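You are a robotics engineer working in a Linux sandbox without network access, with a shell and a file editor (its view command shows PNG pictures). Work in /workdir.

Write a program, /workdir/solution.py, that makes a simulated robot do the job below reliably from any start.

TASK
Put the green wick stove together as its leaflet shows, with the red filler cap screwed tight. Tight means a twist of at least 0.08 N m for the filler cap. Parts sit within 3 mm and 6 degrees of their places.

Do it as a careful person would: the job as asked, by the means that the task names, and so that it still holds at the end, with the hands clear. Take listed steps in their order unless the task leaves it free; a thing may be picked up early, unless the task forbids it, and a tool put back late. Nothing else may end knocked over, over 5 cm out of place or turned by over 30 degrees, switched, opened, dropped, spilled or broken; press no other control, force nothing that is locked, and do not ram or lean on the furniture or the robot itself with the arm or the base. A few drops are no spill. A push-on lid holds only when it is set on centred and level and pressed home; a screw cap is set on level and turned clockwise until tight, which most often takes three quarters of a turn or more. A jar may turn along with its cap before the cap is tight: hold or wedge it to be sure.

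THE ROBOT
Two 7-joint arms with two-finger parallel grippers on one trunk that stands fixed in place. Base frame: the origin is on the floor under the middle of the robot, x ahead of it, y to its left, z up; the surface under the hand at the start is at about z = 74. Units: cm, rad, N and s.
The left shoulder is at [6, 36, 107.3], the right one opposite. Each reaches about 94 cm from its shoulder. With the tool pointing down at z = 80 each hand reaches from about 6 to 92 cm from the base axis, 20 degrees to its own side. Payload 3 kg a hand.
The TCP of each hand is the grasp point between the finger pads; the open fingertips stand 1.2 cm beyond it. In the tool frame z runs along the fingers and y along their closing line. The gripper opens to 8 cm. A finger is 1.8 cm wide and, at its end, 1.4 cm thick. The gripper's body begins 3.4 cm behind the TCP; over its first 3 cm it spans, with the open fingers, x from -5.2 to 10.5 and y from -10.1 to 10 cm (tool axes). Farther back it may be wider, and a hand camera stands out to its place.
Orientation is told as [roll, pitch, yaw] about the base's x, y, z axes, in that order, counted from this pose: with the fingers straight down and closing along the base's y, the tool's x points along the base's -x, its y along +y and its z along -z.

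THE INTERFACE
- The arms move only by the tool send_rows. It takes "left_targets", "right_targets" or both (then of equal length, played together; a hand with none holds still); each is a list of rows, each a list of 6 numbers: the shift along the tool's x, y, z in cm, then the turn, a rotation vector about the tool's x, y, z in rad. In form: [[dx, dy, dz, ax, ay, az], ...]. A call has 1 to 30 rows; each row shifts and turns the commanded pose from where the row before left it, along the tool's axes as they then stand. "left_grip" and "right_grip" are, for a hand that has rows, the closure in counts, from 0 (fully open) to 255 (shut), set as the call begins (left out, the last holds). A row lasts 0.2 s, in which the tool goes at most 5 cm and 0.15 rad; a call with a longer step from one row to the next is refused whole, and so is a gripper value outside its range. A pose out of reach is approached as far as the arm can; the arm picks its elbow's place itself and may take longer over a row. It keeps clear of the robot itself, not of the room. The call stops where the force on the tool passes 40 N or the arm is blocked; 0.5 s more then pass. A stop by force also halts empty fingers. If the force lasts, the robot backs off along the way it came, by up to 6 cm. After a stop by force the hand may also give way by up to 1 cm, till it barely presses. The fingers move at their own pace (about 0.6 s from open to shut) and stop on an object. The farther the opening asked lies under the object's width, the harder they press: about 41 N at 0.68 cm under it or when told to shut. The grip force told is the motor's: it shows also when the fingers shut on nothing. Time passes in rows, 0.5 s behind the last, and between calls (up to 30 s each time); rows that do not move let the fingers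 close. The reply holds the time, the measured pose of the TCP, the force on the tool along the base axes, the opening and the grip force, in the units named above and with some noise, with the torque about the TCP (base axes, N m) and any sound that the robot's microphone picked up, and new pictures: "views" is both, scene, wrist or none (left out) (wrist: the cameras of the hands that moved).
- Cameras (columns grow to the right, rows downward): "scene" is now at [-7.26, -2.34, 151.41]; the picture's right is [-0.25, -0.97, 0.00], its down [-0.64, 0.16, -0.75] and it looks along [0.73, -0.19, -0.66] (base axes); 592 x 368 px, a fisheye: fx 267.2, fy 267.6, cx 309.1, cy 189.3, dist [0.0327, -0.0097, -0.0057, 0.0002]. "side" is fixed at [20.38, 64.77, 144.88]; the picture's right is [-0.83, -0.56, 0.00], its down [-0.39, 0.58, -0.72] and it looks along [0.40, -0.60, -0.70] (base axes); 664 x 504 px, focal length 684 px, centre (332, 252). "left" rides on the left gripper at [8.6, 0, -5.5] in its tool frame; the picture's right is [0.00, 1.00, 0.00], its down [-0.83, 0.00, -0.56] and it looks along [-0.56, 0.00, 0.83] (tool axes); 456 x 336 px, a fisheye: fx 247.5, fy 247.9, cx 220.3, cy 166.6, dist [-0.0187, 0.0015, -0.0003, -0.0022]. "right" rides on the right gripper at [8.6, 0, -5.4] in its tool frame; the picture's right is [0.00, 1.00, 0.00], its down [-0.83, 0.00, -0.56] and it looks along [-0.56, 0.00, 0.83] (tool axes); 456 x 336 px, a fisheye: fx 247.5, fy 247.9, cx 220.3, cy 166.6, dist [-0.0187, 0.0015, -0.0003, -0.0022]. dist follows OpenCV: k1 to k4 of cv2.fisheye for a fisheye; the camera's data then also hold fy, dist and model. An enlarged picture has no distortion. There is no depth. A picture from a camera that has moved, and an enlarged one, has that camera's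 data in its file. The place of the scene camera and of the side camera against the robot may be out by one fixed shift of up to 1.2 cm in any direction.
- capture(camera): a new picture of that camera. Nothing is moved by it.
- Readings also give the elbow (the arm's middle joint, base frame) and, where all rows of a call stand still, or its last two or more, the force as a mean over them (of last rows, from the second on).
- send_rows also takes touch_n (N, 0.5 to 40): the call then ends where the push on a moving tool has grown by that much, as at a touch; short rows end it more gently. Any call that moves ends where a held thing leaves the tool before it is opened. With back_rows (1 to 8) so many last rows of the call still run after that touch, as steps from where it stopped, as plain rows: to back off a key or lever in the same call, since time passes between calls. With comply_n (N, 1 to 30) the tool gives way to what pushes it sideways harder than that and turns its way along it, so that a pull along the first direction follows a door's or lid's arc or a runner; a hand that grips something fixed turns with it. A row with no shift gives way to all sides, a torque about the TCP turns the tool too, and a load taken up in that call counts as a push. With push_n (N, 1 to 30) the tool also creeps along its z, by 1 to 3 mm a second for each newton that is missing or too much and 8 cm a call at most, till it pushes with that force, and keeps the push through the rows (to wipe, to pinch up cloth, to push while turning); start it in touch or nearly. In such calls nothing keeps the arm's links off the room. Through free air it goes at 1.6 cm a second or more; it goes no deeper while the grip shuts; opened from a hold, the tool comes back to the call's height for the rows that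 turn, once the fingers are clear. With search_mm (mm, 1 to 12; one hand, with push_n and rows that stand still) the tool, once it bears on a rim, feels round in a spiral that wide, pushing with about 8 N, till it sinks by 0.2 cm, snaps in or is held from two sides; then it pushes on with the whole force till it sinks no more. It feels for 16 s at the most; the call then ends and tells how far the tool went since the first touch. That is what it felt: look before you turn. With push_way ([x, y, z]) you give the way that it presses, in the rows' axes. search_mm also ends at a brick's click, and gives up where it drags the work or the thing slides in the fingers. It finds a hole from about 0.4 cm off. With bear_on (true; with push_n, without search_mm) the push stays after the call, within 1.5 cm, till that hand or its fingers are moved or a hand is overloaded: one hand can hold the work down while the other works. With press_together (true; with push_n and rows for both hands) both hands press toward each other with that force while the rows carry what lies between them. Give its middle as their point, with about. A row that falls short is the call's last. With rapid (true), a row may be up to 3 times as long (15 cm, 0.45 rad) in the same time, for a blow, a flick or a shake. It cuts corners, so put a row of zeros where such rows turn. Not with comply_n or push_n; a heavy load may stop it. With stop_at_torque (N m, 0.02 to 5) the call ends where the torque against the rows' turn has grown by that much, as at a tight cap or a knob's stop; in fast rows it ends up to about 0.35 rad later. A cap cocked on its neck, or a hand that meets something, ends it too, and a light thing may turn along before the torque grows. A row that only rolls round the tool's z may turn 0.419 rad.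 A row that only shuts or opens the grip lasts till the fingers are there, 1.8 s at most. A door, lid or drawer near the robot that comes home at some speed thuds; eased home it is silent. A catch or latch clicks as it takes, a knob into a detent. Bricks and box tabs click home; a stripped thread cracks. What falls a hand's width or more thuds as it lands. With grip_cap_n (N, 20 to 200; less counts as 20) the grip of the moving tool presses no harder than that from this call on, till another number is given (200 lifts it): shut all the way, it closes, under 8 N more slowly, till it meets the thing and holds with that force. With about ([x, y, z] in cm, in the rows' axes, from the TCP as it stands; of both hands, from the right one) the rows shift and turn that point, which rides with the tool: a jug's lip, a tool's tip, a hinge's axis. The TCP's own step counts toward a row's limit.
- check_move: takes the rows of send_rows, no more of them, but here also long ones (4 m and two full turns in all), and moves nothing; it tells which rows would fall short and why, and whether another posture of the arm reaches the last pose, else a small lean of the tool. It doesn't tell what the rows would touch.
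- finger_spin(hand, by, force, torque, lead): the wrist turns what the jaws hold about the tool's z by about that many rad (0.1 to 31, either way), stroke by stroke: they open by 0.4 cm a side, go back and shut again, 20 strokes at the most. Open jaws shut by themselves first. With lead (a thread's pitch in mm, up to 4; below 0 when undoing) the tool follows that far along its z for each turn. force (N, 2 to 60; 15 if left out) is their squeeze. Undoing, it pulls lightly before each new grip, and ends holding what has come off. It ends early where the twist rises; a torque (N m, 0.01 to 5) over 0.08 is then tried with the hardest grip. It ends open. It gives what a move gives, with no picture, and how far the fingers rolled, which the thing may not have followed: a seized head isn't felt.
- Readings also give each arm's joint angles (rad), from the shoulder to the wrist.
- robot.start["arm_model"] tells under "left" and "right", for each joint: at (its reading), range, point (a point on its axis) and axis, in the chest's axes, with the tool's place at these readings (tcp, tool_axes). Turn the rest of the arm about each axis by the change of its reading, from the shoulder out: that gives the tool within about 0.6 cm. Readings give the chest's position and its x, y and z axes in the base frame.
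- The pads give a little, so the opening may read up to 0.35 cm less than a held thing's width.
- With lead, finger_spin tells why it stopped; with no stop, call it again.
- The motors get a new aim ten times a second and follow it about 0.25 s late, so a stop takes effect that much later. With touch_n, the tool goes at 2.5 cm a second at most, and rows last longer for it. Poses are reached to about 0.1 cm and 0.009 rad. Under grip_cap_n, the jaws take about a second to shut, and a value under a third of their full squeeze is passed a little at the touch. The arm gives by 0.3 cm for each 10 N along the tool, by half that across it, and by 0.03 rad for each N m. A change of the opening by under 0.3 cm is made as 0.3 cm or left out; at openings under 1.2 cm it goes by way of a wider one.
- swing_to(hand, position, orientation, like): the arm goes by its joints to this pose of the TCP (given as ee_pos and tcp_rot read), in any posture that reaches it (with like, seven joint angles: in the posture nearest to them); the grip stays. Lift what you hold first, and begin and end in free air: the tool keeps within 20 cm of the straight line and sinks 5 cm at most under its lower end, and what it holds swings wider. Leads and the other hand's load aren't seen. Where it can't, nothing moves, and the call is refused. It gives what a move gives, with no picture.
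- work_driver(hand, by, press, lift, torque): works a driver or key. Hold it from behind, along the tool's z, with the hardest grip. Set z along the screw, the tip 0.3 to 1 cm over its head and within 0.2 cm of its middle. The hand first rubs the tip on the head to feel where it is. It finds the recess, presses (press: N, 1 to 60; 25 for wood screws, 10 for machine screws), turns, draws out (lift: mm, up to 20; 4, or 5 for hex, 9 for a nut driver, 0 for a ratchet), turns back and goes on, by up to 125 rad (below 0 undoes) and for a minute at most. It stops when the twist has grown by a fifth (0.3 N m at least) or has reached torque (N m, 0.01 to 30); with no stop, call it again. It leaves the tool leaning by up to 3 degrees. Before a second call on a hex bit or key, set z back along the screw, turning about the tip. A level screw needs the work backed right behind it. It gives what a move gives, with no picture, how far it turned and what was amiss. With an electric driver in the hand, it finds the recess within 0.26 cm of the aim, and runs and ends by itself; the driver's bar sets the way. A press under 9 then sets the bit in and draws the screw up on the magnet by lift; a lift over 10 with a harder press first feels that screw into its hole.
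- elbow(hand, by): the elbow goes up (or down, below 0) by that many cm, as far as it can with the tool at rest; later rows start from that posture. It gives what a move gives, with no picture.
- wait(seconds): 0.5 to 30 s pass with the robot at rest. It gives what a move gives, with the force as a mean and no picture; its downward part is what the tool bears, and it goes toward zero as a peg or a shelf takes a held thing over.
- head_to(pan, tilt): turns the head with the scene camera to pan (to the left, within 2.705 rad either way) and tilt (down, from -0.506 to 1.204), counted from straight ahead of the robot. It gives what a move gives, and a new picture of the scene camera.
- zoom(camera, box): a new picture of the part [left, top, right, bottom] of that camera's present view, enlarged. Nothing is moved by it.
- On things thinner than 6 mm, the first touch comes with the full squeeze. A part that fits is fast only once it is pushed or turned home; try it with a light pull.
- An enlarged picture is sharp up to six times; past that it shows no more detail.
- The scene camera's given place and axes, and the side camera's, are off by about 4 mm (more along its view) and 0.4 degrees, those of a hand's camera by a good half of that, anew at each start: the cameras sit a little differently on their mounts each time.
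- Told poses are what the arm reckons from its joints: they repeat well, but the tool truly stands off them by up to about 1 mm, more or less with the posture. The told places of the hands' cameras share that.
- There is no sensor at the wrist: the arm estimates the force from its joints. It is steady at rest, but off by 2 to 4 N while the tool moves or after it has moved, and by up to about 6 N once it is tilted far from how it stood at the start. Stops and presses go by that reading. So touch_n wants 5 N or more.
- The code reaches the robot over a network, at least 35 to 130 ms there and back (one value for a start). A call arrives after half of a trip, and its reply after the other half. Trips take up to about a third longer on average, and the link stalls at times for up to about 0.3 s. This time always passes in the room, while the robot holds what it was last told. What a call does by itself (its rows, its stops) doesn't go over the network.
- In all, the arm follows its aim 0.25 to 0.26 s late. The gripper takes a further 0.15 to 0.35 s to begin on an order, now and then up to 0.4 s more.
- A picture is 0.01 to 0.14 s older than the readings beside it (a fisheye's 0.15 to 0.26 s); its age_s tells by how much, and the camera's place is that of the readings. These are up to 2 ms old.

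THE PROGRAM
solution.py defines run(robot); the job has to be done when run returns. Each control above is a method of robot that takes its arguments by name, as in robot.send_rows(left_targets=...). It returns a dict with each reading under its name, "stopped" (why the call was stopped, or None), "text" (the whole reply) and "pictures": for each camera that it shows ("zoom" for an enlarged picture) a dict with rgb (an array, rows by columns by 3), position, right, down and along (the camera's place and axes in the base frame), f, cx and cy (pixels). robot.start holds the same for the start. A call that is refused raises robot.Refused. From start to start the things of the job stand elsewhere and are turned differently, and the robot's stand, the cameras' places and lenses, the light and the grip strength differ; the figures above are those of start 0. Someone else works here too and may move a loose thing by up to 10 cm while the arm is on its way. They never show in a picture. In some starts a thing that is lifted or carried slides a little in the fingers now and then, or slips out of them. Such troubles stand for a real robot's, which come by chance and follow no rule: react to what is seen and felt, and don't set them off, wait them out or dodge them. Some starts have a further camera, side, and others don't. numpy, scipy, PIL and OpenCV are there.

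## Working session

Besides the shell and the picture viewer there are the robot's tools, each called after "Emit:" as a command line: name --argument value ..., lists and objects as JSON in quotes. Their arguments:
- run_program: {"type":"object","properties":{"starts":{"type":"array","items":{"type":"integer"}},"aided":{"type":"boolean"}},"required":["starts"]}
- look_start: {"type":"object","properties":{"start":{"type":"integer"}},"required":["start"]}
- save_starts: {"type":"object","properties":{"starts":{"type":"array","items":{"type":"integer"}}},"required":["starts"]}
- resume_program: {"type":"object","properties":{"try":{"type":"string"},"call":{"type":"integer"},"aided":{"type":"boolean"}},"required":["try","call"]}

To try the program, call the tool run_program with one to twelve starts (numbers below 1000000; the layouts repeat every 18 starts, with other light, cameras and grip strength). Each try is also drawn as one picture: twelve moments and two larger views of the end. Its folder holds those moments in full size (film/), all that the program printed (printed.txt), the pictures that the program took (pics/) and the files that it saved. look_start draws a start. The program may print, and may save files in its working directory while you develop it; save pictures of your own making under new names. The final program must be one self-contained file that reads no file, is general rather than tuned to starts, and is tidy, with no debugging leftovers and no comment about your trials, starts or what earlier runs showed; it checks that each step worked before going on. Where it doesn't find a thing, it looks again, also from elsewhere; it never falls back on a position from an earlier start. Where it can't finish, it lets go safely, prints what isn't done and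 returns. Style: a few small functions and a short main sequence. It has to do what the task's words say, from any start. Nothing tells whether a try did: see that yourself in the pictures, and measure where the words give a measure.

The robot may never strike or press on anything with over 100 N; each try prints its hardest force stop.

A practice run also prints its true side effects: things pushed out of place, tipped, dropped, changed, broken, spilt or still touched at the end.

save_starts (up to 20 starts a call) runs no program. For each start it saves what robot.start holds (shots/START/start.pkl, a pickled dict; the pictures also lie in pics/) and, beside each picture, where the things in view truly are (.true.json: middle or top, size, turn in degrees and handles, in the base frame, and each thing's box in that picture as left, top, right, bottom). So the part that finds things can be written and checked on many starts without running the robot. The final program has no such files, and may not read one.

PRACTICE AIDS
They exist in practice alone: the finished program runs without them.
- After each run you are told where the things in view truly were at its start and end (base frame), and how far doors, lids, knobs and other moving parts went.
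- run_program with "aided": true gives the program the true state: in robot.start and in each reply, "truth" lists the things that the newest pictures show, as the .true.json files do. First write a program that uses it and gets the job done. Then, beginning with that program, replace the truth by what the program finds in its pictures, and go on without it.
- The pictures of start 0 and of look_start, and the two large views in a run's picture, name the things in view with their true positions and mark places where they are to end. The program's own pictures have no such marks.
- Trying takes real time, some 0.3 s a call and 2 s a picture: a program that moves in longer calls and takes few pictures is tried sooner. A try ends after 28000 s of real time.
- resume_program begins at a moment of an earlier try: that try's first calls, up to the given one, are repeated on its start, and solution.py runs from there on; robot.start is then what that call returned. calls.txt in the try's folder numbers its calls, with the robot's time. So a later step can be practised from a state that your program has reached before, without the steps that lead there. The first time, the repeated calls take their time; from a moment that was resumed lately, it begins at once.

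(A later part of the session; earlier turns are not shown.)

Emit:
run_program --starts '[0,2,3,12,14,15]' --aided true

```text
start 0: the program ran to its end; ended at 1108 s after 735 calls; force stops 0; side effects: none; picture: runs/033_start0/film.png
truly, at the start (base frame, cm): stove base middle [57.4, -4.5, 79.3], turned -91.0 degrees; burner ring middle [53.3, 12.1, 76.1], turned -91.0 degrees; inner chimney middle [53.4, -47.0, 79.1], turned 24.0 degrees; outer chimney middle [46.0, -22.4, 79.5], turned 165.0 degrees; heat shield middle [68.8, -34.1, 80.1], turned -82.0 degrees; stove leg middle [48.8, -30.3, 82.5], turned -91.0 degrees; stove leg middle [48.7, -36.1, 82.5], turned -91.0 degrees; stove leg middle [48.5, -41.9, 82.5], turned -91.0 degrees; pan support middle [62.0, 32.6, 76.1], turned 94.0 degrees; filler cap middle [48.2, 23.7, 75.7], turned 125.0 degrees; stove parts board middle [57.4, -4.5, 75.8], turned -91.0 degrees; stove leaflet middle [92.4, 6.3, 87.3], turned -102.0 degrees; sieve disc middle [69.5, -58.5, 75.0], turned -90.0 degrees
truly, at the end (base frame, cm): stove base middle [57.4, -4.5, 79.3], turned -92.0 degrees; burner ring middle [57.4, -4.5, 83.3], turned -79.0 degrees; inner chimney middle [57.4, -4.4, 86.7], turned -100.0 degrees; outer chimney middle [57.4, -4.4, 87.1], turned 178.0 degrees; heat shield middle [57.4, -4.4, 87.7], turned -65.0 degrees; stove leg middle [65.4, -4.7, 87.5], turned 134.0 degrees; stove leg middle [53.5, 2.6, 87.5], turned -72.0 degrees; stove leg middle [53.1, -11.2, 87.5], turned -76.0 degrees; pan support middle [56.9, -3.6, 95.1], turned 28.0 degrees; filler cap middle [50.0, -4.2, 80.8], turned 133.0 degrees
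Trouble: the right hand did not get there: the held thing left the tool (test).
Trouble: the right hand did not get there: stopped in row 4 (right hand): the held thing left the tool; the commanded pose is now the measured one.
Trouble: the right hand did not get there: the held thing left the tool (test).
The stove is assembled.

start 2: the program ran to its end; ended at 1121 s after 750 calls; force stops 0; side effects: none; picture: runs/033_start2/film.png
truly, at the start (base frame, cm): stove base middle [52.6, 5.9, 79.3], turned -90.0 degrees; burner ring middle [48.2, 22.5, 76.1], turned -90.0 degrees; inner chimney middle [51.4, -35.6, 79.1], turned 45.0 degrees; outer chimney middle [50.4, -10.7, 79.5], turned -164.0 degrees; heat shield middle [55.4, -23.7, 80.1], turned 89.0 degrees; stove leg middle [44.5, -20.0, 82.5], turned -90.0 degrees; stove leg middle [44.5, -25.8, 82.5], turned -90.0 degrees; stove leg middle [44.5, -31.6, 82.5], turned -90.0 degrees; pan support middle [53.7, 39.4, 76.1], turned -90.0 degrees; filler cap middle [42.6, 37.2, 75.7], turned -180.0 degrees; stove leaflet middle [80.1, 17.3, 87.3], turned -89.0 degrees; stove parts board middle [52.6, 5.9, 75.8], turned -90.0 degrees; sieve disc middle [64.5, -48.5, 75.0], turned -90.0 degrees; pulp bag middle [78.5, -48.5, 77.2], turned -90.0 degrees
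truly, at the end (base frame, cm): stove base middle [52.6, 5.9, 79.3], turned -90.0 degrees; burner ring middle [52.7, 5.9, 83.3], turned -85.0 degrees; inner chimney middle [52.7, 5.9, 86.7], turned 127.0 degrees; outer chimney middle [52.6, 5.9, 87.1], turned -179.0 degrees; heat shield middle [52.6, 6.0, 87.7], turned 104.0 degrees; stove leg middle [60.6, 5.9, 87.5], turned 26.0 degrees; stove leg middle [48.6, 12.9, 87.5], turned 174.0 degrees; stove leg middle [48.6, -1.0, 87.5], turned -94.0 degrees; pan support middle [53.6, 5.9, 95.1], turned -90.0 degrees; filler cap middle [45.2, 6.0, 80.8], turned 171.0 degrees
Trouble: the right hand did not get there: the held thing left the tool (test).
Trouble: the right hand did not get there: the held thing left the tool (test).
The stove is assembled.

start 3: the program ran to its end; ended at 2260 s after 1450 calls; force stops 0; side effects: ks inner on the floor; picture: runs/033_start3/film.png
truly, at the start (base frame, cm): stove base middle [60.8, -0.9, 79.3], turned -92.0 degrees; burner ring middle [56.9, 15.7, 76.1], turned -92.0 degrees; inner chimney middle [49.8, -17.6, 79.1], turned 23.0 degrees; outer chimney middle [57.2, -38.4, 79.5], turned -93.0 degrees; heat shield middle [69.6, -29.5, 80.1], turned 26.0 degrees; stove leg middle [51.8, -26.6, 82.5], turned -92.0 degrees; stove leg middle [51.6, -32.4, 82.5], turned -92.0 degrees; stove leg middle [51.4, -38.2, 82.5], turned -92.0 degrees; pan support middle [59.0, 36.4, 76.1], turned 165.0 degrees; filler cap middle [66.4, 14.9, 75.7], turned -38.0 degrees; stove parts board middle [60.8, -0.9, 75.8], turned -92.0 degrees; stove leaflet middle [91.2, 13.5, 87.3], turned -82.0 degrees
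truly, at the end (base frame, cm): stove base middle [60.8, -0.9, 79.3], turned -92.0 degrees; burner ring middle [60.8, -0.9, 83.3], turned -87.0 degrees; inner chimney middle [1.7, -34.9, 2.0], turned -42.0 degrees; outer chimney middle [57.2, -38.4, 79.5], turned -93.0 degrees; heat shield middle [69.6, -29.5, 80.1], turned 26.0 degrees; stove leg middle [51.8, -26.6, 82.5], turned -92.0 degrees; stove leg middle [51.6, -32.4, 82.5], turned -92.0 degrees; stove leg middle [51.4, -38.2, 82.5], turned -92.0 degrees; pan support middle [59.0, 36.4, 76.1], turned 165.0 degrees; filler cap middle [53.4, -0.7, 80.8], turned 77.0 degrees
Trouble: the right hand did not get there: the held thing left the tool (test).
Trouble: the inner chimney is nowhere to be seen.
Trouble: the inner chimney is nowhere to be seen.
Trouble: the inner chimney is nowhere to be seen.
Trouble: the inner chimney is nowhere to be seen.
Trouble: the inner chimney is nowhere to be seen.
Trouble: the inner chimney is nowhere to be seen.
Trouble: the inner chimney is nowhere to be seen.
Trouble: the inner chimney is nowhere to be seen.
Trouble: the inner chimney is nowhere to be seen.
Trouble: the inner chimney is nowhere to be seen.
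Trouble: the inner chimney is nowhere to be seen.
Trouble: the inner chimney is nowhere to be seen.
Trouble: the inner chimney is nowhere to be seen.
Not done: inner chimney, outer chimney, heat shield, first leg, second leg, third leg, pan support

start 12: the program ran to its end; ended at 1107 s after 703 calls; force stops 0; side effects: none; picture: runs/033_start12/film.png
truly, at the start (base frame, cm): stove base middle [55.7, -4.6, 79.3], turned -92.0 degrees; burner ring middle [51.7, 12.0, 76.1], turned -92.0 degrees; inner chimney middle [43.0, -20.3, 79.1], turned -1.0 degrees; outer chimney middle [65.9, -24.7, 79.5], turned -148.0 degrees; heat shield middle [62.8, -37.0, 80.1], turned 19.0 degrees; stove leg middle [46.9, -30.3, 82.5], turned -92.0 degrees; stove leg middle [46.8, -36.1, 82.5], turned -92.0 degrees; stove leg middle [46.6, -41.9, 82.5], turned -92.0 degrees; pan support middle [50.3, 34.7, 76.1], turned 31.0 degrees; filler cap middle [66.9, 14.3, 75.7], turned 164.0 degrees; stove parts board middle [55.7, -4.6, 75.8], turned -92.0 degrees; stove leaflet middle [86.8, 13.7, 87.3], turned -95.0 degrees
truly, at the end (base frame, cm): stove base middle [55.7, -4.6, 79.3], turned -92.0 degrees; burner ring middle [55.7, -4.6, 83.3], turned -87.0 degrees; inner chimney middle [55.8, -4.7, 86.7], turned 28.0 degrees; outer chimney middle [55.7, -4.5, 87.1], turned 28.0 degrees; heat shield middle [55.7, -4.6, 87.7], turned 62.0 degrees; stove leg middle [63.6, -4.8, 87.5], turned 138.0 degrees; stove leg middle [51.8, 2.5, 87.5], turned -77.0 degrees; stove leg middle [51.4, -11.4, 87.5], turned -71.0 degrees; pan support middle [55.3, -3.8, 95.1], turned 28.0 degrees; filler cap middle [48.3, -4.4, 80.8], turned 124.0 degrees
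Trouble: the right hand did not get there: the held thing left the tool (test).
Trouble: the right hand did not get there: the held thing left the tool (test).
The stove is assembled.

start 14: the program ran to its end; ended at 1449 s after 951 calls; force stops 0; side effects: none; picture: runs/033_start14/film.png
truly, at the start (base frame, cm): stove base middle [45.7, -4.0, 79.3], turned -90.0 degrees; burner ring middle [41.3, 12.5, 76.1], turned -90.0 degrees; inner chimney middle [41.9, -24.9, 79.1], turned -20.0 degrees; outer chimney middle [57.2, -21.9, 79.5], turned -123.0 degrees; heat shield middle [46.3, -38.4, 80.1], turned 26.0 degrees; stove leg middle [37.5, -30.0, 82.5], turned -90.0 degrees; stove leg middle [37.5, -35.8, 82.5], turned -90.0 degrees; stove leg middle [37.4, -41.6, 82.5], turned -90.0 degrees; pan support middle [50.1, 31.6, 76.1], turned -162.0 degrees; filler cap middle [54.4, 14.8, 75.7], turned 156.0 degrees; stove leaflet middle [79.3, 11.3, 87.3], turned -84.0 degrees; sieve disc middle [59.5, -58.5, 75.0], turned -90.0 degrees; stove parts board middle [45.7, -4.0, 75.8], turned -90.0 degrees
truly, at the end (base frame, cm): stove base middle [45.7, -4.0, 79.3], turned -90.0 degrees; burner ring middle [45.7, -4.0, 83.3], turned -84.0 degrees; inner chimney middle [45.8, -4.0, 86.7], turned 112.0 degrees; outer chimney middle [45.6, -4.1, 87.1], turned 172.0 degrees; heat shield middle [45.7, -4.0, 87.7], turned 110.0 degrees; stove leg middle [53.6, -4.0, 87.5], turned 134.0 degrees; stove leg middle [41.7, 3.0, 87.5], turned 179.0 degrees; stove leg middle [41.5, -10.9, 87.5], turned -74.0 degrees; pan support middle [45.2, -4.8, 95.1], turned 149.0 degrees; filler cap middle [38.3, -3.9, 80.8], turned -113.0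 degrees
Trouble: the right hand did not get there: the held thing left the tool (test).
Trouble: the left hand did not get there: the held thing left the tool (test).
Trouble: the outer chimney is no longer where it was.
Trouble: the third leg is no longer where it was.
The stove is assembled.

start 15: the program ran to its end; ended at 1154 s after 738 calls; force stops 0; side effects: none; picture: runs/033_start15/film.png
truly, at the start (base frame, cm): stove base middle [54.8, -5.4, 79.3], turned -93.0 degrees; burner ring middle [51.2, 11.3, 76.1], turned -93.0 degrees; inner chimney middle [50.8, -21.7, 79.1], turned 117.0 degrees; outer chimney middle [63.4, -24.1, 79.5], turned -172.0 degrees; heat shield middle [60.5, -38.8, 80.1], turned 145.0 degrees; stove leg middle [45.4, -30.9, 82.5], turned -93.0 degrees; stove leg middle [45.0, -36.7, 82.5], turned -93.0 degrees; stove leg middle [44.7, -42.5, 82.5], turned -93.0 degrees; pan support middle [48.1, 31.8, 76.1], turned 110.0 degrees; filler cap middle [66.6, 14.8, 75.7], turned -76.0 degrees; stove leaflet middle [90.5, 7.0, 87.3], turned -80.0 degrees; stove parts board middle [54.8, -5.4, 75.8], turned -93.0 degrees
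truly, at the end (base frame, cm): stove base middle [54.8, -5.4, 79.3], turned -93.0 degrees; burner ring middle [54.7, -5.4, 83.3], turned -84.0 degrees; inner chimney middle [54.7, -5.5, 86.7], turned 20.0 degrees; outer chimney middle [54.8, -5.4, 87.1], turned -143.0 degrees; heat shield middle [54.8, -5.4, 87.7], turned 161.0 degrees; stove leg middle [62.7, -5.9, 87.5], turned 22.0 degrees; stove leg middle [51.1, 1.7, 87.5], turned -78.0 degrees; stove leg middle [50.3, -12.1, 87.5], turned -78.0 degrees; pan support middle [54.3, -4.6, 95.1], turned 27.0 degrees; filler cap middle [47.4, -5.0, 80.8], turned -41.0 degrees
Trouble: the right hand did not get there: the held thing left the tool (test).
Trouble: the left hand did not get there: the held thing left the tool (test).
The stove is assembled.
```

```bash
cd /workdir && for s in 0 2 3 12 14 15; do echo "=== $s"; awk '/test topple/{f=1} /is_seated outer chimney True/{f=0} f' runs/033_start$s/log.txt | grep -E "topple|forced|plan|push_clear|inspect (inner|outer)|TROUBLE|sound|stop send" | cut -c1-150 | sed 's/ grip \[.*//; s/stopped in //' | head -$([ $s = 3 ] && echo 10 || echo 42); done; echo; grep -E "third leg|stove leg" runs/033_start14/log.txt | tail -22 | cut -c1-150
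```

```text
=== 0
[174 303s]    test topple
[174 303s] TROUBLE the right hand did not get there: the held thing left the tool (test)
[186 318s]   #39 inspect inner chimney 0.27 [ 53.83 -47.17  77.22] tilt 26.1 err [0.03 2.73 0.72] true tilt 98
[186 318s]   #40 inspect inner chimney 0.39 [ 54.3  -46.22  74.48] tilt 25.6 err [ 0.5   3.68 -2.02] true tilt 98
[186 318s]   #41 inspect inner chimney 0.81 [ 53.87 -49.64  76.5 ] tilt 82.6 err [0.07 0.26 0.  ] true tilt 98
[195 330s]   #42 inspect inner chimney 0.71 [ 53.89 -49.55  76.46] tilt 83.2 err [ 0.09  0.35 -0.04] true tilt 98
[195 330s]   #43 inspect inner chimney 0.65 [ 53.93 -49.52  76.39] tilt 80.1 err [ 0.13  0.38 -0.11] true tilt 98
[195 330s]   #44 inspect inner chimney 0.74 [ 53.91 -49.83  76.45] tilt 97.1 err [ 0.11  0.07 -0.05] true tilt 98
[195 330s]    forced make_room
[196 330s] plan_push inner chimney [ 59.1  -49.64  78.49] lean 0 heading 137 wound 1.9 shift [-3.   -0.11  0.  ]
[201 357s]    stop send_rows row 11 (right hand): TOUCH [[2.6, 0.1, -1.9]]
[204 362s] push_clear
[213 372s]   #45 inspect inner chimney 0.72 [ 52.82 -49.85  76.47] tilt 96.9 err [ 0.02  0.05 -0.03] true tilt 98
[213 372s]   #46 inspect inner chimney 0.73 [ 52.82 -49.85  76.47] tilt 96.9 err [ 0.02  0.05 -0.03] true tilt 98
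[213 372s]   #47 inspect inner chimney 0.72 [ 52.82 -49.84  76.47] tilt 96.9 err [ 0.02  0.06 -0.03] true tilt 98
[214 372s] plan inner chimney right spot
[235 407s]    stop send_rows row 10 (right hand): TOUCH [[0.0, 0.6, -0.6]]
[247 421s]   #52 inspect inner chimney 0.79 [ 60.44 -41.84  76.93] tilt 88.4 err [0.04 0.06 0.03] true tilt 90
[247 421s]   #53 inspect inner chimney 0.79 [ 60.43 -41.84  76.93] tilt 88.4 err [0.03 0.06 0.03] true tilt 90
[247 421s]   #54 inspect inner chimney 0.79 [ 60.43 -41.84  76.93] tilt 88.5 err [0.03 0.06 0.03] true tilt 90
[248 421s] plan inner chimney right spot
[262 444s]    stop send_rows row 4 (right hand): the held thing left the tool; the commanded pose is now the measured one [[0.6, 0.3, -1.1]
[262 444s]    sound ['heard: thud']
[262 444s] TROUBLE the right hand did not get there: row 4 (right hand): the held thing left the tool; the commanded pose is now the measur
[272 458s]   #58 inspect inner chimney 0.58 [ 60.69 -43.7   76.55] tilt 90.4 err [ 0.09 -0.   -0.35] true tilt 91
[272 458s]   #59 inspect inner chimney 0.76 [ 60.66 -43.65  76.89] tilt 88.7 err [ 0.06  0.05 -0.01] true tilt 91
[272 458s]   #60 inspect inner chimney 0.77 [ 60.66 -43.65  76.9 ] tilt 88.7 err [ 0.06  0.05 -0.  ] true tilt 91
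[273 458s] plan inner chimney right spot
[293 495s]    stop send_rows row 9 (right hand): TOUCH [[0.7, -0.5, 0.4]]
[304 508s]   #65 inspect inner chimney 0.91 [ 59.27 -44.2   79.17] tilt 0.2 err [0.07 0.1  0.07] true tilt 0
[305 508s] plan inner chimney right final
[328 540s]    stop send_rows row 16 (right hand): TOUCH [[0.9, -1.8, 1.0]]
[346 564s]   #73 inspect inner chimney 0.87 [57.35 -4.53 86.72] tilt 0.6 err [-0.05 -0.13  0.02] true tilt 0
[357 586s]   #74 inspect outer chimney 0.85 [ 46.04 -22.31  79.48] tilt 0.0 err [ 0.04 -0.01 -0.02] true tilt 0
[358 586s] plan outer chimney right final
[373 605s]    test topple
[373 605s] TROUBLE the right hand did not get there: the held thing left the tool (test)
[384 618s]   #78 inspect outer chimney 0.17 [ 46.84 -21.19  78.73] tilt 30.5 err [-0.96 -2.19 -0.77] true tilt 0
[384 618s]   #79 inspect outer chimney 0.86 [ 47.82 -18.89  79.44] tilt 0.1 err [ 0.02  0.11 -0.06] true tilt 0
[384 618s]   #80 inspect outer chimney 0.82 [ 47.78 -18.85  79.51] tilt 1.1 err [-0.02  0.15  0.01] true tilt 0
[392 630s]   #81 inspect outer chimney 0.83 [ 47.78 -18.92  79.54] tilt 0.0 err [-0.02  0.08  0.04] true tilt 0
[393 630s] plan outer chimney right final
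=== 2
[171 297s]    test topple
[171 297s] TROUBLE the right hand did not get there: the held thing left the tool (test)
[183 311s]   #39 inspect inner chimney 0.26 [ 51.24 -36.85  78.2 ] tilt 35.0 err [-0.16 -1.15  1.4 ] true tilt 89
[183 311s]   #40 inspect inner chimney 0.43 [ 51.34 -35.79  76.79] tilt 68.3 err [-0.06 -0.09 -0.01] true tilt 89
[183 311s]   #41 inspect inner chimney 0.77 [ 51.35 -35.7   76.81] tilt 88.1 err [-0.05  0.    0.01] true tilt 89
[192 325s]   #42 inspect inner chimney 0.77 [ 51.35 -35.74  76.86] tilt 88.9 err [-0.05 -0.04  0.06] true tilt 89
[192 325s]   #43 inspect inner chimney 0.76 [ 51.35 -35.74  76.86] tilt 89.0 err [-0.05 -0.04  0.06] true tilt 89
[192 325s]   #44 inspect inner chimney 0.77 [ 51.35 -35.74  76.86] tilt 88.9 err [-0.05 -0.04  0.06] true tilt 89
[192 325s]    forced make_room
[213 350s] plan heat shield right spot
[233 386s]    stop send_rows row 11 (right hand): TOUCH [[0.7, -0.9, -0.9]]
[246 403s]   #56 inspect inner chimney 0.76 [ 51.36 -35.73  76.8 ] tilt 88.2 err [-0.04 -0.03 -0.  ] true tilt 89
[246 403s]   #57 inspect inner chimney 0.76 [ 51.35 -35.72  76.83] tilt 87.9 err [-0.05 -0.02  0.03] true tilt 89
[246 403s]   #58 inspect inner chimney 0.76 [ 51.35 -35.72  76.83] tilt 87.9 err [-0.05 -0.02  0.03] true tilt 89
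[246 403s]    forced make_room
[247 403s] plan_push inner chimney [ 46.41 -36.39  79.44] lean 23 heading 98 wound 0.9 shift [4.46 0.61 0.  ]
[252 433s]    stop send_rows row 10 (right hand): TOUCH [[-1.5, 0.9, 3.9]]
[255 438s] push_clear
[263 447s]   #59 inspect inner chimney 0.74 [ 51.34 -35.73  76.83] tilt 89.1 err [-0.06  0.07  0.03] true tilt 89
[263 447s]   #60 inspect inner chimney 0.75 [ 51.33 -35.72  76.85] tilt 88.7 err [-0.07  0.08  0.05] true tilt 89
[263 447s]   #61 inspect inner chimney 0.74 [ 51.34 -35.73  76.85] tilt 88.2 err [-0.06  0.07  0.05] true tilt 89
[264 447s] plan inner chimney right spot
[285 483s]    stop send_rows row 9 (right hand): TOUCH [[0.8, -2.3, 2.4]]
[296 495s]   #66 inspect inner chimney 0.75 [ 59.14 -28.64  76.84] tilt 89.4 err [-0.06  0.06 -0.06] true tilt 90
[296 495s]   #67 inspect inner chimney 0.76 [ 59.14 -28.64  76.84] tilt 89.4 err [-0.06  0.06 -0.06] true tilt 90
[296 495s]   #68 inspect inner chimney 0.72 [ 59.04 -28.61  76.7 ] tilt 92.0 err [-0.16  0.09 -0.2 ] true tilt 90
[297 495s] plan inner chimney right spot
[317 529s]    stop send_rows row 10 (right hand): TOUCH [[0.9, 0.7, 4.8]]
[328 544s]   #73 inspect inner chimney 0.85 [ 60.09 -29.3   79.14] tilt 0.2 err [-0.11  0.    0.04] true tilt 0
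[329 544s] plan inner chimney right final
[352 576s]    stop send_rows row 16 (right hand): TOUCH [[1.9, -1.3, 2.2]]
[367 592s]   #81 inspect inner chimney 0.87 [52.62  5.93 86.7 ] tilt 0.1 err [-0.08  0.03 -0.  ] true tilt 0
[375 602s]   #82 inspect outer chimney 0.85 [ 50.32 -10.67  79.47] tilt 0.1 err [-0.08  0.03 -0.03] true tilt 0
[376 602s] plan outer chimney right final
[391 623s]    test topple
[391 623s] TROUBLE the right hand did not get there: the held thing left the tool (test)
[402 636s]   #86 inspect outer chimney 0.25 [50.32 -9.4  78.67] tilt 30.7 err [ 0.32 -2.4  -0.83] true tilt 0
[402 636s]   #87 inspect outer chimney 0.82 [50.03 -6.92 79.38] tilt 0.2 err [ 0.03  0.08 -0.12] true tilt 0
[402 636s]   #88 inspect outer chimney 0.85 [50.   -6.99 79.51] tilt 0.1 err [0.   0.01 0.01] true tilt 0
[410 649s]   #89 inspect outer chimney 0.83 [49.99 -7.02 79.46] tilt 0.1 err [-0.01 -0.02 -0.04] true tilt 0
[411 649s] plan outer chimney right final
[442 694s]    stop send_rows row 11 (right hand): TOUCH [[1.0, -0.1, 1.3]]
=== 3
[171 312s]    test topple
[171 312s] TROUBLE the right hand did not get there: the held thing left the tool (test)
[173 315s]    sound ['heard: thud, thud']
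[182 326s]   #39 inspect inner chimney 0.03 [ 50.06 -18.62  79.04] tilt 28.9 err [48.36 16.28 77.04] true tilt 90
[182 326s]   #40 inspect inner chimney 0.16 [ 47.8  -20.55  81.23] tilt 18.9 err [46.1  14.35 79.23] true tilt 90
[182 326s]   #41 inspect inner chimney 0.13 [ 51.83 -23.04  74.44] tilt 106.9 err [50.13 11.86 72.44] true tilt 90
[193 341s]   #43 inspect inner chimney 0.16 [ 37.83 -19.13  79.4 ] tilt 29.8 err [36.13 15.77 77.4 ] true tilt 90
[193 341s]   #44 inspect inner chimney 0.34 [ 37.75 -18.78  81.15] tilt 12.5 err [36.05 16.12 79.15] true tilt 90
[193 341s]   #45 inspect inner chimney 0.31 [ 37.49 -21.1   73.7 ] tilt 90.2 err [35.79 13.8  71.7 ] true tilt 90
[208 363s]   #47 inspect inner chimney 0.15 [35.97  1.76 78.22] tilt 21.5 err [34.27 36.66 76.22] true tilt 90
=== 12
[173 303s]    test topple
[173 303s] TROUBLE the right hand did not get there: the held thing left the tool (test)
[184 316s]   #39 inspect inner chimney 0.32 [ 43.64 -21.01  78.35] tilt 24.1 err [-1.76  1.39  1.45] true tilt 89
[184 316s]   #40 inspect inner chimney 0.63 [ 45.2  -22.73  77.86] tilt 65.6 err [-0.2  -0.33  0.96] true tilt 89
[184 316s]   #41 inspect inner chimney 0.87 [ 45.48 -22.43  76.91] tilt 88.9 err [ 0.08 -0.03  0.01] true tilt 89
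[192 328s]   #42 inspect inner chimney 0.78 [ 45.5  -22.42  76.9 ] tilt 89.1 err [ 0.1  -0.02 -0.  ] true tilt 89
[192 328s]   #43 inspect inner chimney 0.79 [ 45.5  -22.42  76.9 ] tilt 89.2 err [ 0.1  -0.02 -0.  ] true tilt 89
[192 328s]   #44 inspect inner chimney 0.79 [ 45.5  -22.42  76.89] tilt 89.1 err [ 0.1  -0.02 -0.01] true tilt 89
[192 328s]    forced make_room
[193 328s] plan_push inner chimney [ 42.69 -26.55  79.45] lean 23 heading -34 wound -1.6 shift [1.69 2.48 0.  ]
[198 368s]    stop send_rows row 11 (right hand): TOUCH [[-1.1, -1.1, 1.2]]
[201 373s] push_clear
[209 383s]   #45 inspect inner chimney 0.74 [ 45.61 -22.21  76.91] tilt 89.5 err [ 0.01 -0.01  0.11] true tilt 90
[209 383s]   #46 inspect inner chimney 0.74 [ 45.61 -22.21  76.91] tilt 89.5 err [ 0.01 -0.01  0.11] true tilt 90
[209 383s]   #47 inspect inner chimney 0.72 [ 45.4  -22.05  76.88] tilt 90.9 err [-0.2   0.15  0.08] true tilt 90
[210 383s] plan inner chimney right spot
[230 420s]    stop send_rows row 11 (right hand): TOUCH [[-1.6, -1.0, 0.8]]
[245 442s]   #52 inspect inner chimney 0.76 [55.32 15.9  76.87] tilt 88.6 err [ 0.02 -0.    0.07] true tilt 90
[245 442s]   #53 inspect inner chimney 0.76 [55.31 15.9  76.87] tilt 88.6 err [ 0.01 -0.    0.07] true tilt 90
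[245 442s]   #54 inspect inner chimney 0.77 [55.32 15.9  76.87] tilt 88.6 err [ 0.02 -0.    0.07] true tilt 90
[246 442s] plan inner chimney left spot
[266 476s]    stop send_rows row 9 (left hand): TOUCH [[-1.3, 0.5, 1.6]]
[277 490s]   #59 inspect inner chimney 0.89 [51.76 15.24 79.15] tilt 0.2 err [-0.04  0.04  0.05] true tilt 0
[278 490s] plan inner chimney left final
[301 523s]    stop send_rows row 16 (left hand): TOUCH [[-0.4, 0.2, -0.5]]
[319 551s]   #67 inspect inner chimney 0.84 [55.81 -4.68 86.81] tilt 0.2 err [0.01 0.02 0.11] true tilt 0
[327 562s]   #68 inspect outer chimney 0.82 [ 65.95 -24.69  79.62] tilt 0.6 err [0.05 0.01 0.12] true tilt 0
[328 562s] plan outer chimney right final
[343 583s]    test topple
[343 583s] TROUBLE the right hand did not get there: the held thing left the tool (test)
[354 598s]   #72 inspect outer chimney 0.15 [ 66.62 -25.82  78.88] tilt 29.3 err [ 0.22  2.58 -0.62] true tilt 0
[354 598s]   #73 inspect outer chimney 0.80 [ 66.47 -28.39  79.6 ] tilt 0.5 err [0.07 0.01 0.1 ] true tilt 0
[354 598s]   #74 inspect outer chimney 0.76 [ 66.54 -28.42  79.38] tilt 0.6 err [ 0.14 -0.02 -0.12] true tilt 0
[362 608s]   #75 inspect outer chimney 0.82 [ 66.55 -28.43  79.57] tilt 0.1 err [ 0.15 -0.03  0.07] true tilt 0
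[363 608s] plan outer chimney right final
[395 663s]    stop send_rows row 11 (right hand): TOUCH [[-0.7, -0.4, 0.1]]
[414 690s]   #85 inspect outer chimney 0.84 [55.76 -4.5  87.18] tilt 0.1 err [0.06 0.   0.08] true tilt 0
=== 14
[174 299s]    test topple
[174 299s] TROUBLE the right hand did not get there: the held thing left the tool (test)
[186 312s]   #39 inspect inner chimney 0.22 [ 41.77 -26.04  77.38] tilt 28.8 err [ 0.17 -3.64  0.48] true tilt 90
[186 312s]   #40 inspect inner chimney 0.49 [ 41.26 -21.97  78.31] tilt 65.8 err [-0.34  0.43  1.41] true tilt 90
[186 312s]   #41 inspect inner chimney 0.73 [ 41.53 -22.26  76.65] tilt 91.2 err [-0.07  0.14 -0.25] true tilt 90
[196 327s]   #42 inspect inner chimney 0.73 [ 41.47 -22.3   76.87] tilt 89.1 err [-0.13  0.1  -0.03] true tilt 90
[196 327s]   #43 inspect inner chimney 0.72 [ 41.47 -22.29  76.88] tilt 89.1 err [-0.13  0.11 -0.02] true tilt 90
[196 327s]   #44 inspect inner chimney 0.72 [ 41.47 -22.29  76.88] tilt 89.4 err [-0.13  0.11 -0.02] true tilt 90
[196 327s]    forced make_room
[205 338s] plan heat shield right spot
[225 374s]    stop send_rows row 11 (right hand): TOUCH [[0.6, 0.9, -0.6]]
[236 389s]   #50 inspect inner chimney 0.76 [ 41.47 -22.27  76.87] tilt 89.5 err [-0.13  0.13 -0.03] true tilt 90
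[236 389s]   #51 inspect inner chimney 0.75 [ 41.47 -22.27  76.87] tilt 89.5 err [-0.13  0.13 -0.03] true tilt 90
[236 389s]   #52 inspect inner chimney 0.75 [ 41.47 -22.27  76.87] tilt 89.5 err [-0.13  0.13 -0.03] true tilt 90
[236 389s]    forced make_room
[244 400s]   #53 inspect outer chimney 0.83 [ 57.06 -21.76  79.51] tilt 0.2 err [-0.14  0.14  0.01] true tilt 0
[245 400s] plan outer chimney right spot
[265 434s]    stop send_rows row 10 (right hand): TOUCH [[0.8, -0.2, 1.3]]
[277 449s]   #58 inspect inner chimney 0.76 [ 41.47 -22.28  76.82] tilt 89.6 err [-0.13  0.12 -0.08] true tilt 90
[277 449s]   #59 inspect inner chimney 0.75 [ 41.47 -22.28  76.82] tilt 89.6 err [-0.13  0.12 -0.08] true tilt 90
[277 449s]   #60 inspect inner chimney 0.76 [ 41.47 -22.28  76.82] tilt 89.6 err [-0.13  0.12 -0.08] true tilt 90
[277 449s]    forced make_room
[278 449s] plan_push inner chimney [ 36.31 -22.76  79.71] lean 23 heading 50 wound -0.3 shift [2.99 0.28 0.  ]
[285 487s] push_clear
[293 496s]   #61 inspect inner chimney 0.74 [ 42.53 -22.15  76.83] tilt 89.8 err [-0.07  0.15 -0.07] true tilt 90
[293 496s]   #62 inspect inner chimney 0.74 [ 42.53 -22.16  76.84] tilt 89.6 err [-0.07  0.14 -0.06] true tilt 90
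[293 496s]   #63 inspect inner chimney 0.72 [ 42.53 -22.14  76.81] tilt 90.2 err [-0.07  0.16 -0.09] true tilt 90
[294 496s] plan inner chimney right spot
[314 529s]    stop send_rows row 10 (right hand): TOUCH [[0.8, 0.8, 1.3]]
[325 542s]   #68 inspect inner chimney 0.75 [ 51.94 -36.81  76.85] tilt 89.6 err [-0.06  0.19 -0.05] true tilt 90
[325 542s]   #69 inspect inner chimney 0.74 [ 51.94 -36.81  76.84] tilt 89.6 err [-0.06  0.19 -0.06] true tilt 90
[325 542s]   #70 inspect inner chimney 0.72 [ 51.68 -36.81  76.84] tilt 91.1 err [-0.32  0.19 -0.06] true tilt 90
[326 542s] plan inner chimney right spot
[346 574s]    stop send_rows row 10 (right hand): TOUCH [[1.0, 0.4, -0.4]]
[357 589s]   #75 inspect inner chimney 0.88 [ 51.22 -36.82  79.09] tilt 0.3 err [-0.08  0.18 -0.01] true tilt 0
[358 589s] plan inner chimney right final
[381 621s]    stop send_rows row 17 (right hand): TOUCH [[0.4, -1.3, 1.8]]
[396 636s]   #83 inspect inner chimney 0.89 [45.67 -3.85 86.71] tilt 0.3 err [-0.13  0.15  0.01] true tilt 0
[407 654s]   #84 inspect outer chimney 0.86 [53.94 12.97 79.5 ] tilt 0.2 err [0.04 0.07 0.  ] true tilt 0
[408 654s] plan outer chimney left final
[423 675s]    test topple
[423 675s] TROUBLE the left hand did not get there: the held thing left the tool (test)
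=== 15
[173 305s]    test topple
[173 305s] TROUBLE the right hand did not get there: the held thing left the tool (test)
[184 318s]   #39 inspect inner chimney 0.20 [ 51.6  -21.13  78.26] tilt 30.8 err [-1.4  -0.73  1.36] true tilt 90
[184 318s]   #40 inspect inner chimney 0.52 [ 52.87 -20.49  76.59] tilt 68.0 err [-0.13 -0.09 -0.31] true tilt 90
[184 318s]   #41 inspect inner chimney 0.77 [ 52.97 -20.47  76.9 ] tilt 89.7 err [-0.03 -0.07  0.  ] true tilt 90
[191 331s]   #42 inspect inner chimney 0.73 [ 52.92 -20.48  76.92] tilt 89.5 err [-0.08 -0.08  0.02] true tilt 90
[191 331s]   #43 inspect inner chimney 0.72 [ 52.92 -20.48  76.91] tilt 89.1 err [-0.08 -0.08  0.01] true tilt 90
[191 331s]   #44 inspect inner chimney 0.72 [ 52.92 -20.48  76.92] tilt 89.3 err [-0.08 -0.08  0.02] true tilt 90
[191 331s]    forced make_room
[198 341s]   #45 inspect outer chimney 0.81 [ 63.29 -24.16  79.55] tilt 0.4 err [-0.11 -0.06  0.05] true tilt 0
[199 341s] plan outer chimney right spot
[219 374s]    stop send_rows row 11 (right hand): TOUCH [[-0.5, -1.6, 0.9]]
[230 390s]   #50 inspect inner chimney 0.79 [ 52.92 -20.5   76.94] tilt 89.8 err [-0.08 -0.1   0.04] true tilt 90
[230 390s]   #51 inspect inner chimney 0.78 [ 52.92 -20.5   76.94] tilt 89.8 err [-0.08 -0.1   0.04] true tilt 90
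[230 390s]   #52 inspect inner chimney 0.79 [ 52.92 -20.5   76.94] tilt 89.8 err [-0.08 -0.1   0.04] true tilt 90
[230 390s]    forced make_room
[231 390s] plan_push inner chimney [ 59.13 -16.56  79.12] lean 0 heading 122 wound 1.0 shift [-2.53 -1.61  0.  ]
[239 436s] push_clear
[246 444s]   #53 inspect inner chimney 0.75 [ 51.63 -20.92  76.82] tilt 89.7 err [-0.07 -0.02  0.02] true tilt 90
[246 444s]   #54 inspect inner chimney 0.67 [ 51.63 -20.93  76.78] tilt 91.8 err [-0.07 -0.03 -0.02] true tilt 90
[246 444s]   #55 inspect inner chimney 0.70 [ 51.4  -21.07  76.8 ] tilt 90.8 err [-0.3  -0.17  0.  ] true tilt 90
[252 462s] plan inner chimney left spot
[272 493s]    stop send_rows row 10 (left hand): TOUCH [[1.0, 0.9, 2.2]]
[283 506s]   #60 inspect inner chimney 0.72 [50.6  14.33 76.92] tilt 88.7 err [-0.    0.03  0.02] true tilt 90
[283 506s]   #61 inspect inner chimney 0.72 [50.6  14.33 76.92] tilt 88.7 err [-0.    0.03  0.02] true tilt 90
[283 506s]   #62 inspect inner chimney 0.72 [50.59 14.33 76.92] tilt 88.7 err [-0.01  0.03  0.02] true tilt 90
[284 506s] plan inner chimney left spot
[304 541s]    stop send_rows row 10 (left hand): TOUCH [[-0.2, 1.7, 1.9]]
[315 554s]   #67 inspect inner chimney 0.89 [48.29 13.72 79.14] tilt 0.1 err [-0.01  0.02  0.04] true tilt 0
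[316 554s] plan inner chimney left final
[339 587s]    stop send_rows row 16 (left hand): TOUCH [[2.2, 0.4, 1.8]]
[357 616s]   #75 inspect inner chimney 0.90 [54.65 -5.51 86.76] tilt 0.1 err [-0.05 -0.01  0.06] true tilt 0
[367 634s]   #76 inspect outer chimney 0.85 [63.92 13.62 79.49] tilt 0.4 err [ 0.02  0.02 -0.01] true tilt 0
[368 634s] plan outer chimney left final
[383 655s]    test topple
[383 655s] TROUBLE the left hand did not get there: the held thing left the tool (test)
[394 668s]   #80 inspect outer chimney 0.22 [64.45 12.43 78.71] tilt 30.1 err [-1.15  2.33 -0.79] true tilt 0
[394 668s]   #81 inspect outer chimney 0.81 [65.62 10.17 79.45] tilt 0.4 err [ 0.02  0.07 -0.05] true tilt 0
[394 668s]   #82 inspect outer chimney 0.82 [65.59 10.18 79.52] tilt 0.2 err [-0.01  0.08  0.02] true tilt 0
[401 680s]   #83 inspect outer chimney 0.84 [65.55 10.24 79.53] tilt 0.4 err [-0.05  0.14  0.03] true tilt 0
[402 680s] plan outer chimney left final
[433 724s]    stop send_rows row 10 (left hand): TOUCH [[0.7, 0.9, 1.2]]

[770 1190s]   #156 examine stove leg 0.79 [ 37.25 -35.6   87.02] tilt 0.3 err [-0.05  0.1   0.02] true tilt 0
[775 1198s]   #157 examine stove leg 0.86 [41.5   3.13 92.76] tilt 0.5 err [-0.1   0.13  0.06] true tilt 1
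[782 1208s]   #159 examine stove leg 0.81 [41.56  3.18 87.58] tilt 0.2 err [-0.14  0.18  0.08] true tilt 0
[796 1229s]   #161 inspect stove leg 0.77 [41.72  3.09 87.49] tilt 3.4 err [ 0.22  0.09 -0.01] true tilt 2
[807 1246s]   #162 inspect stove leg 0.82 [ 37.35 -41.43  82.51] tilt 0.1 err [-0.05  0.17  0.01] true tilt 0
[807 1246s] is_seated third leg False [ -7.26 -37.6    0.04]
[808 1246s] plan third leg right final grip [-0.   0.  12.4] 0.0 pick [ 37.36 -41.44  87.3 ] lean 0 heading 39 wound 0.1 place [ 41.42 -10.87  92.3 ] 
[813 1253s]   #163 confirm stove leg 0.74 [ 37.39 -41.45  82.57] tilt 0.1 err [-0.01  0.15  0.07] true tilt 0
[817 1259s]   #164 confirm stove leg 0.84 [ 37.35 -41.44  82.55] tilt 0.2 err [-0.05  0.16  0.05] true tilt 0
[821 1263s]   #165 examine stove leg 0.80 [ 37.3  -41.43  87.  ] tilt 0.2 err [-0.1   0.07  0.  ] true tilt 0
[826 1270s]   #166 examine stove leg 0.85 [ 41.36 -11.01  92.92] tilt 0.1 err [-0.14  0.09  0.12] true tilt 0
[833 1280s]   #168 examine stove leg 0.90 [ 41.48 -10.81  87.6 ] tilt 0.2 err [-0.12 -0.01  0.1 ] true tilt 0
[846 1296s]   #170 inspect stove leg 0.72 [ 41.28 -10.78  87.86] tilt 0.9 err [-0.12  0.12  0.36] true tilt 2
[846 1296s]   #171 inspect stove leg 0.56 [ 42.1  -10.35  87.6 ] tilt 9.6 err [0.7  0.55 0.1 ] true tilt 2
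[846 1296s]   #172 inspect stove leg 0.02 [ 40.88 -10.06  74.5 ] tilt 105.0 err [ -0.52   0.84 -13.  ] true tilt 2
[846 1296s] is_seated third leg False [-4.19 -7.11  5.37]
[847 1296s] plan third leg right final grip [ 0.   0.  12.4] 0.0 pick [ 41.26 -10.71  92.66] lean 1 heading 72 wound -0.1 place [ 41.5  -10.75  92.29]
[852 1306s]   #173 confirm stove leg 0.44 [ 41.34 -10.55  87.75] tilt 1.5 err [-0.06  0.35  0.25] true tilt 2
[852 1306s] TROUBLE the third leg is no longer where it was
[865 1321s]   #175 inspect stove leg 0.77 [ 41.29 -10.81  87.48] tilt 1.9 err [-0.11  0.09 -0.02] true tilt 2
[865 1321s] is_seated third leg True [-3.96 -7.02  5.  ]
[951 1449s] END ['filler cap', 'burner ring', 'inner chimney', 'outer chimney', 'heat shield', 'first leg', 'second leg', 'third leg', 'pan support'] 
```

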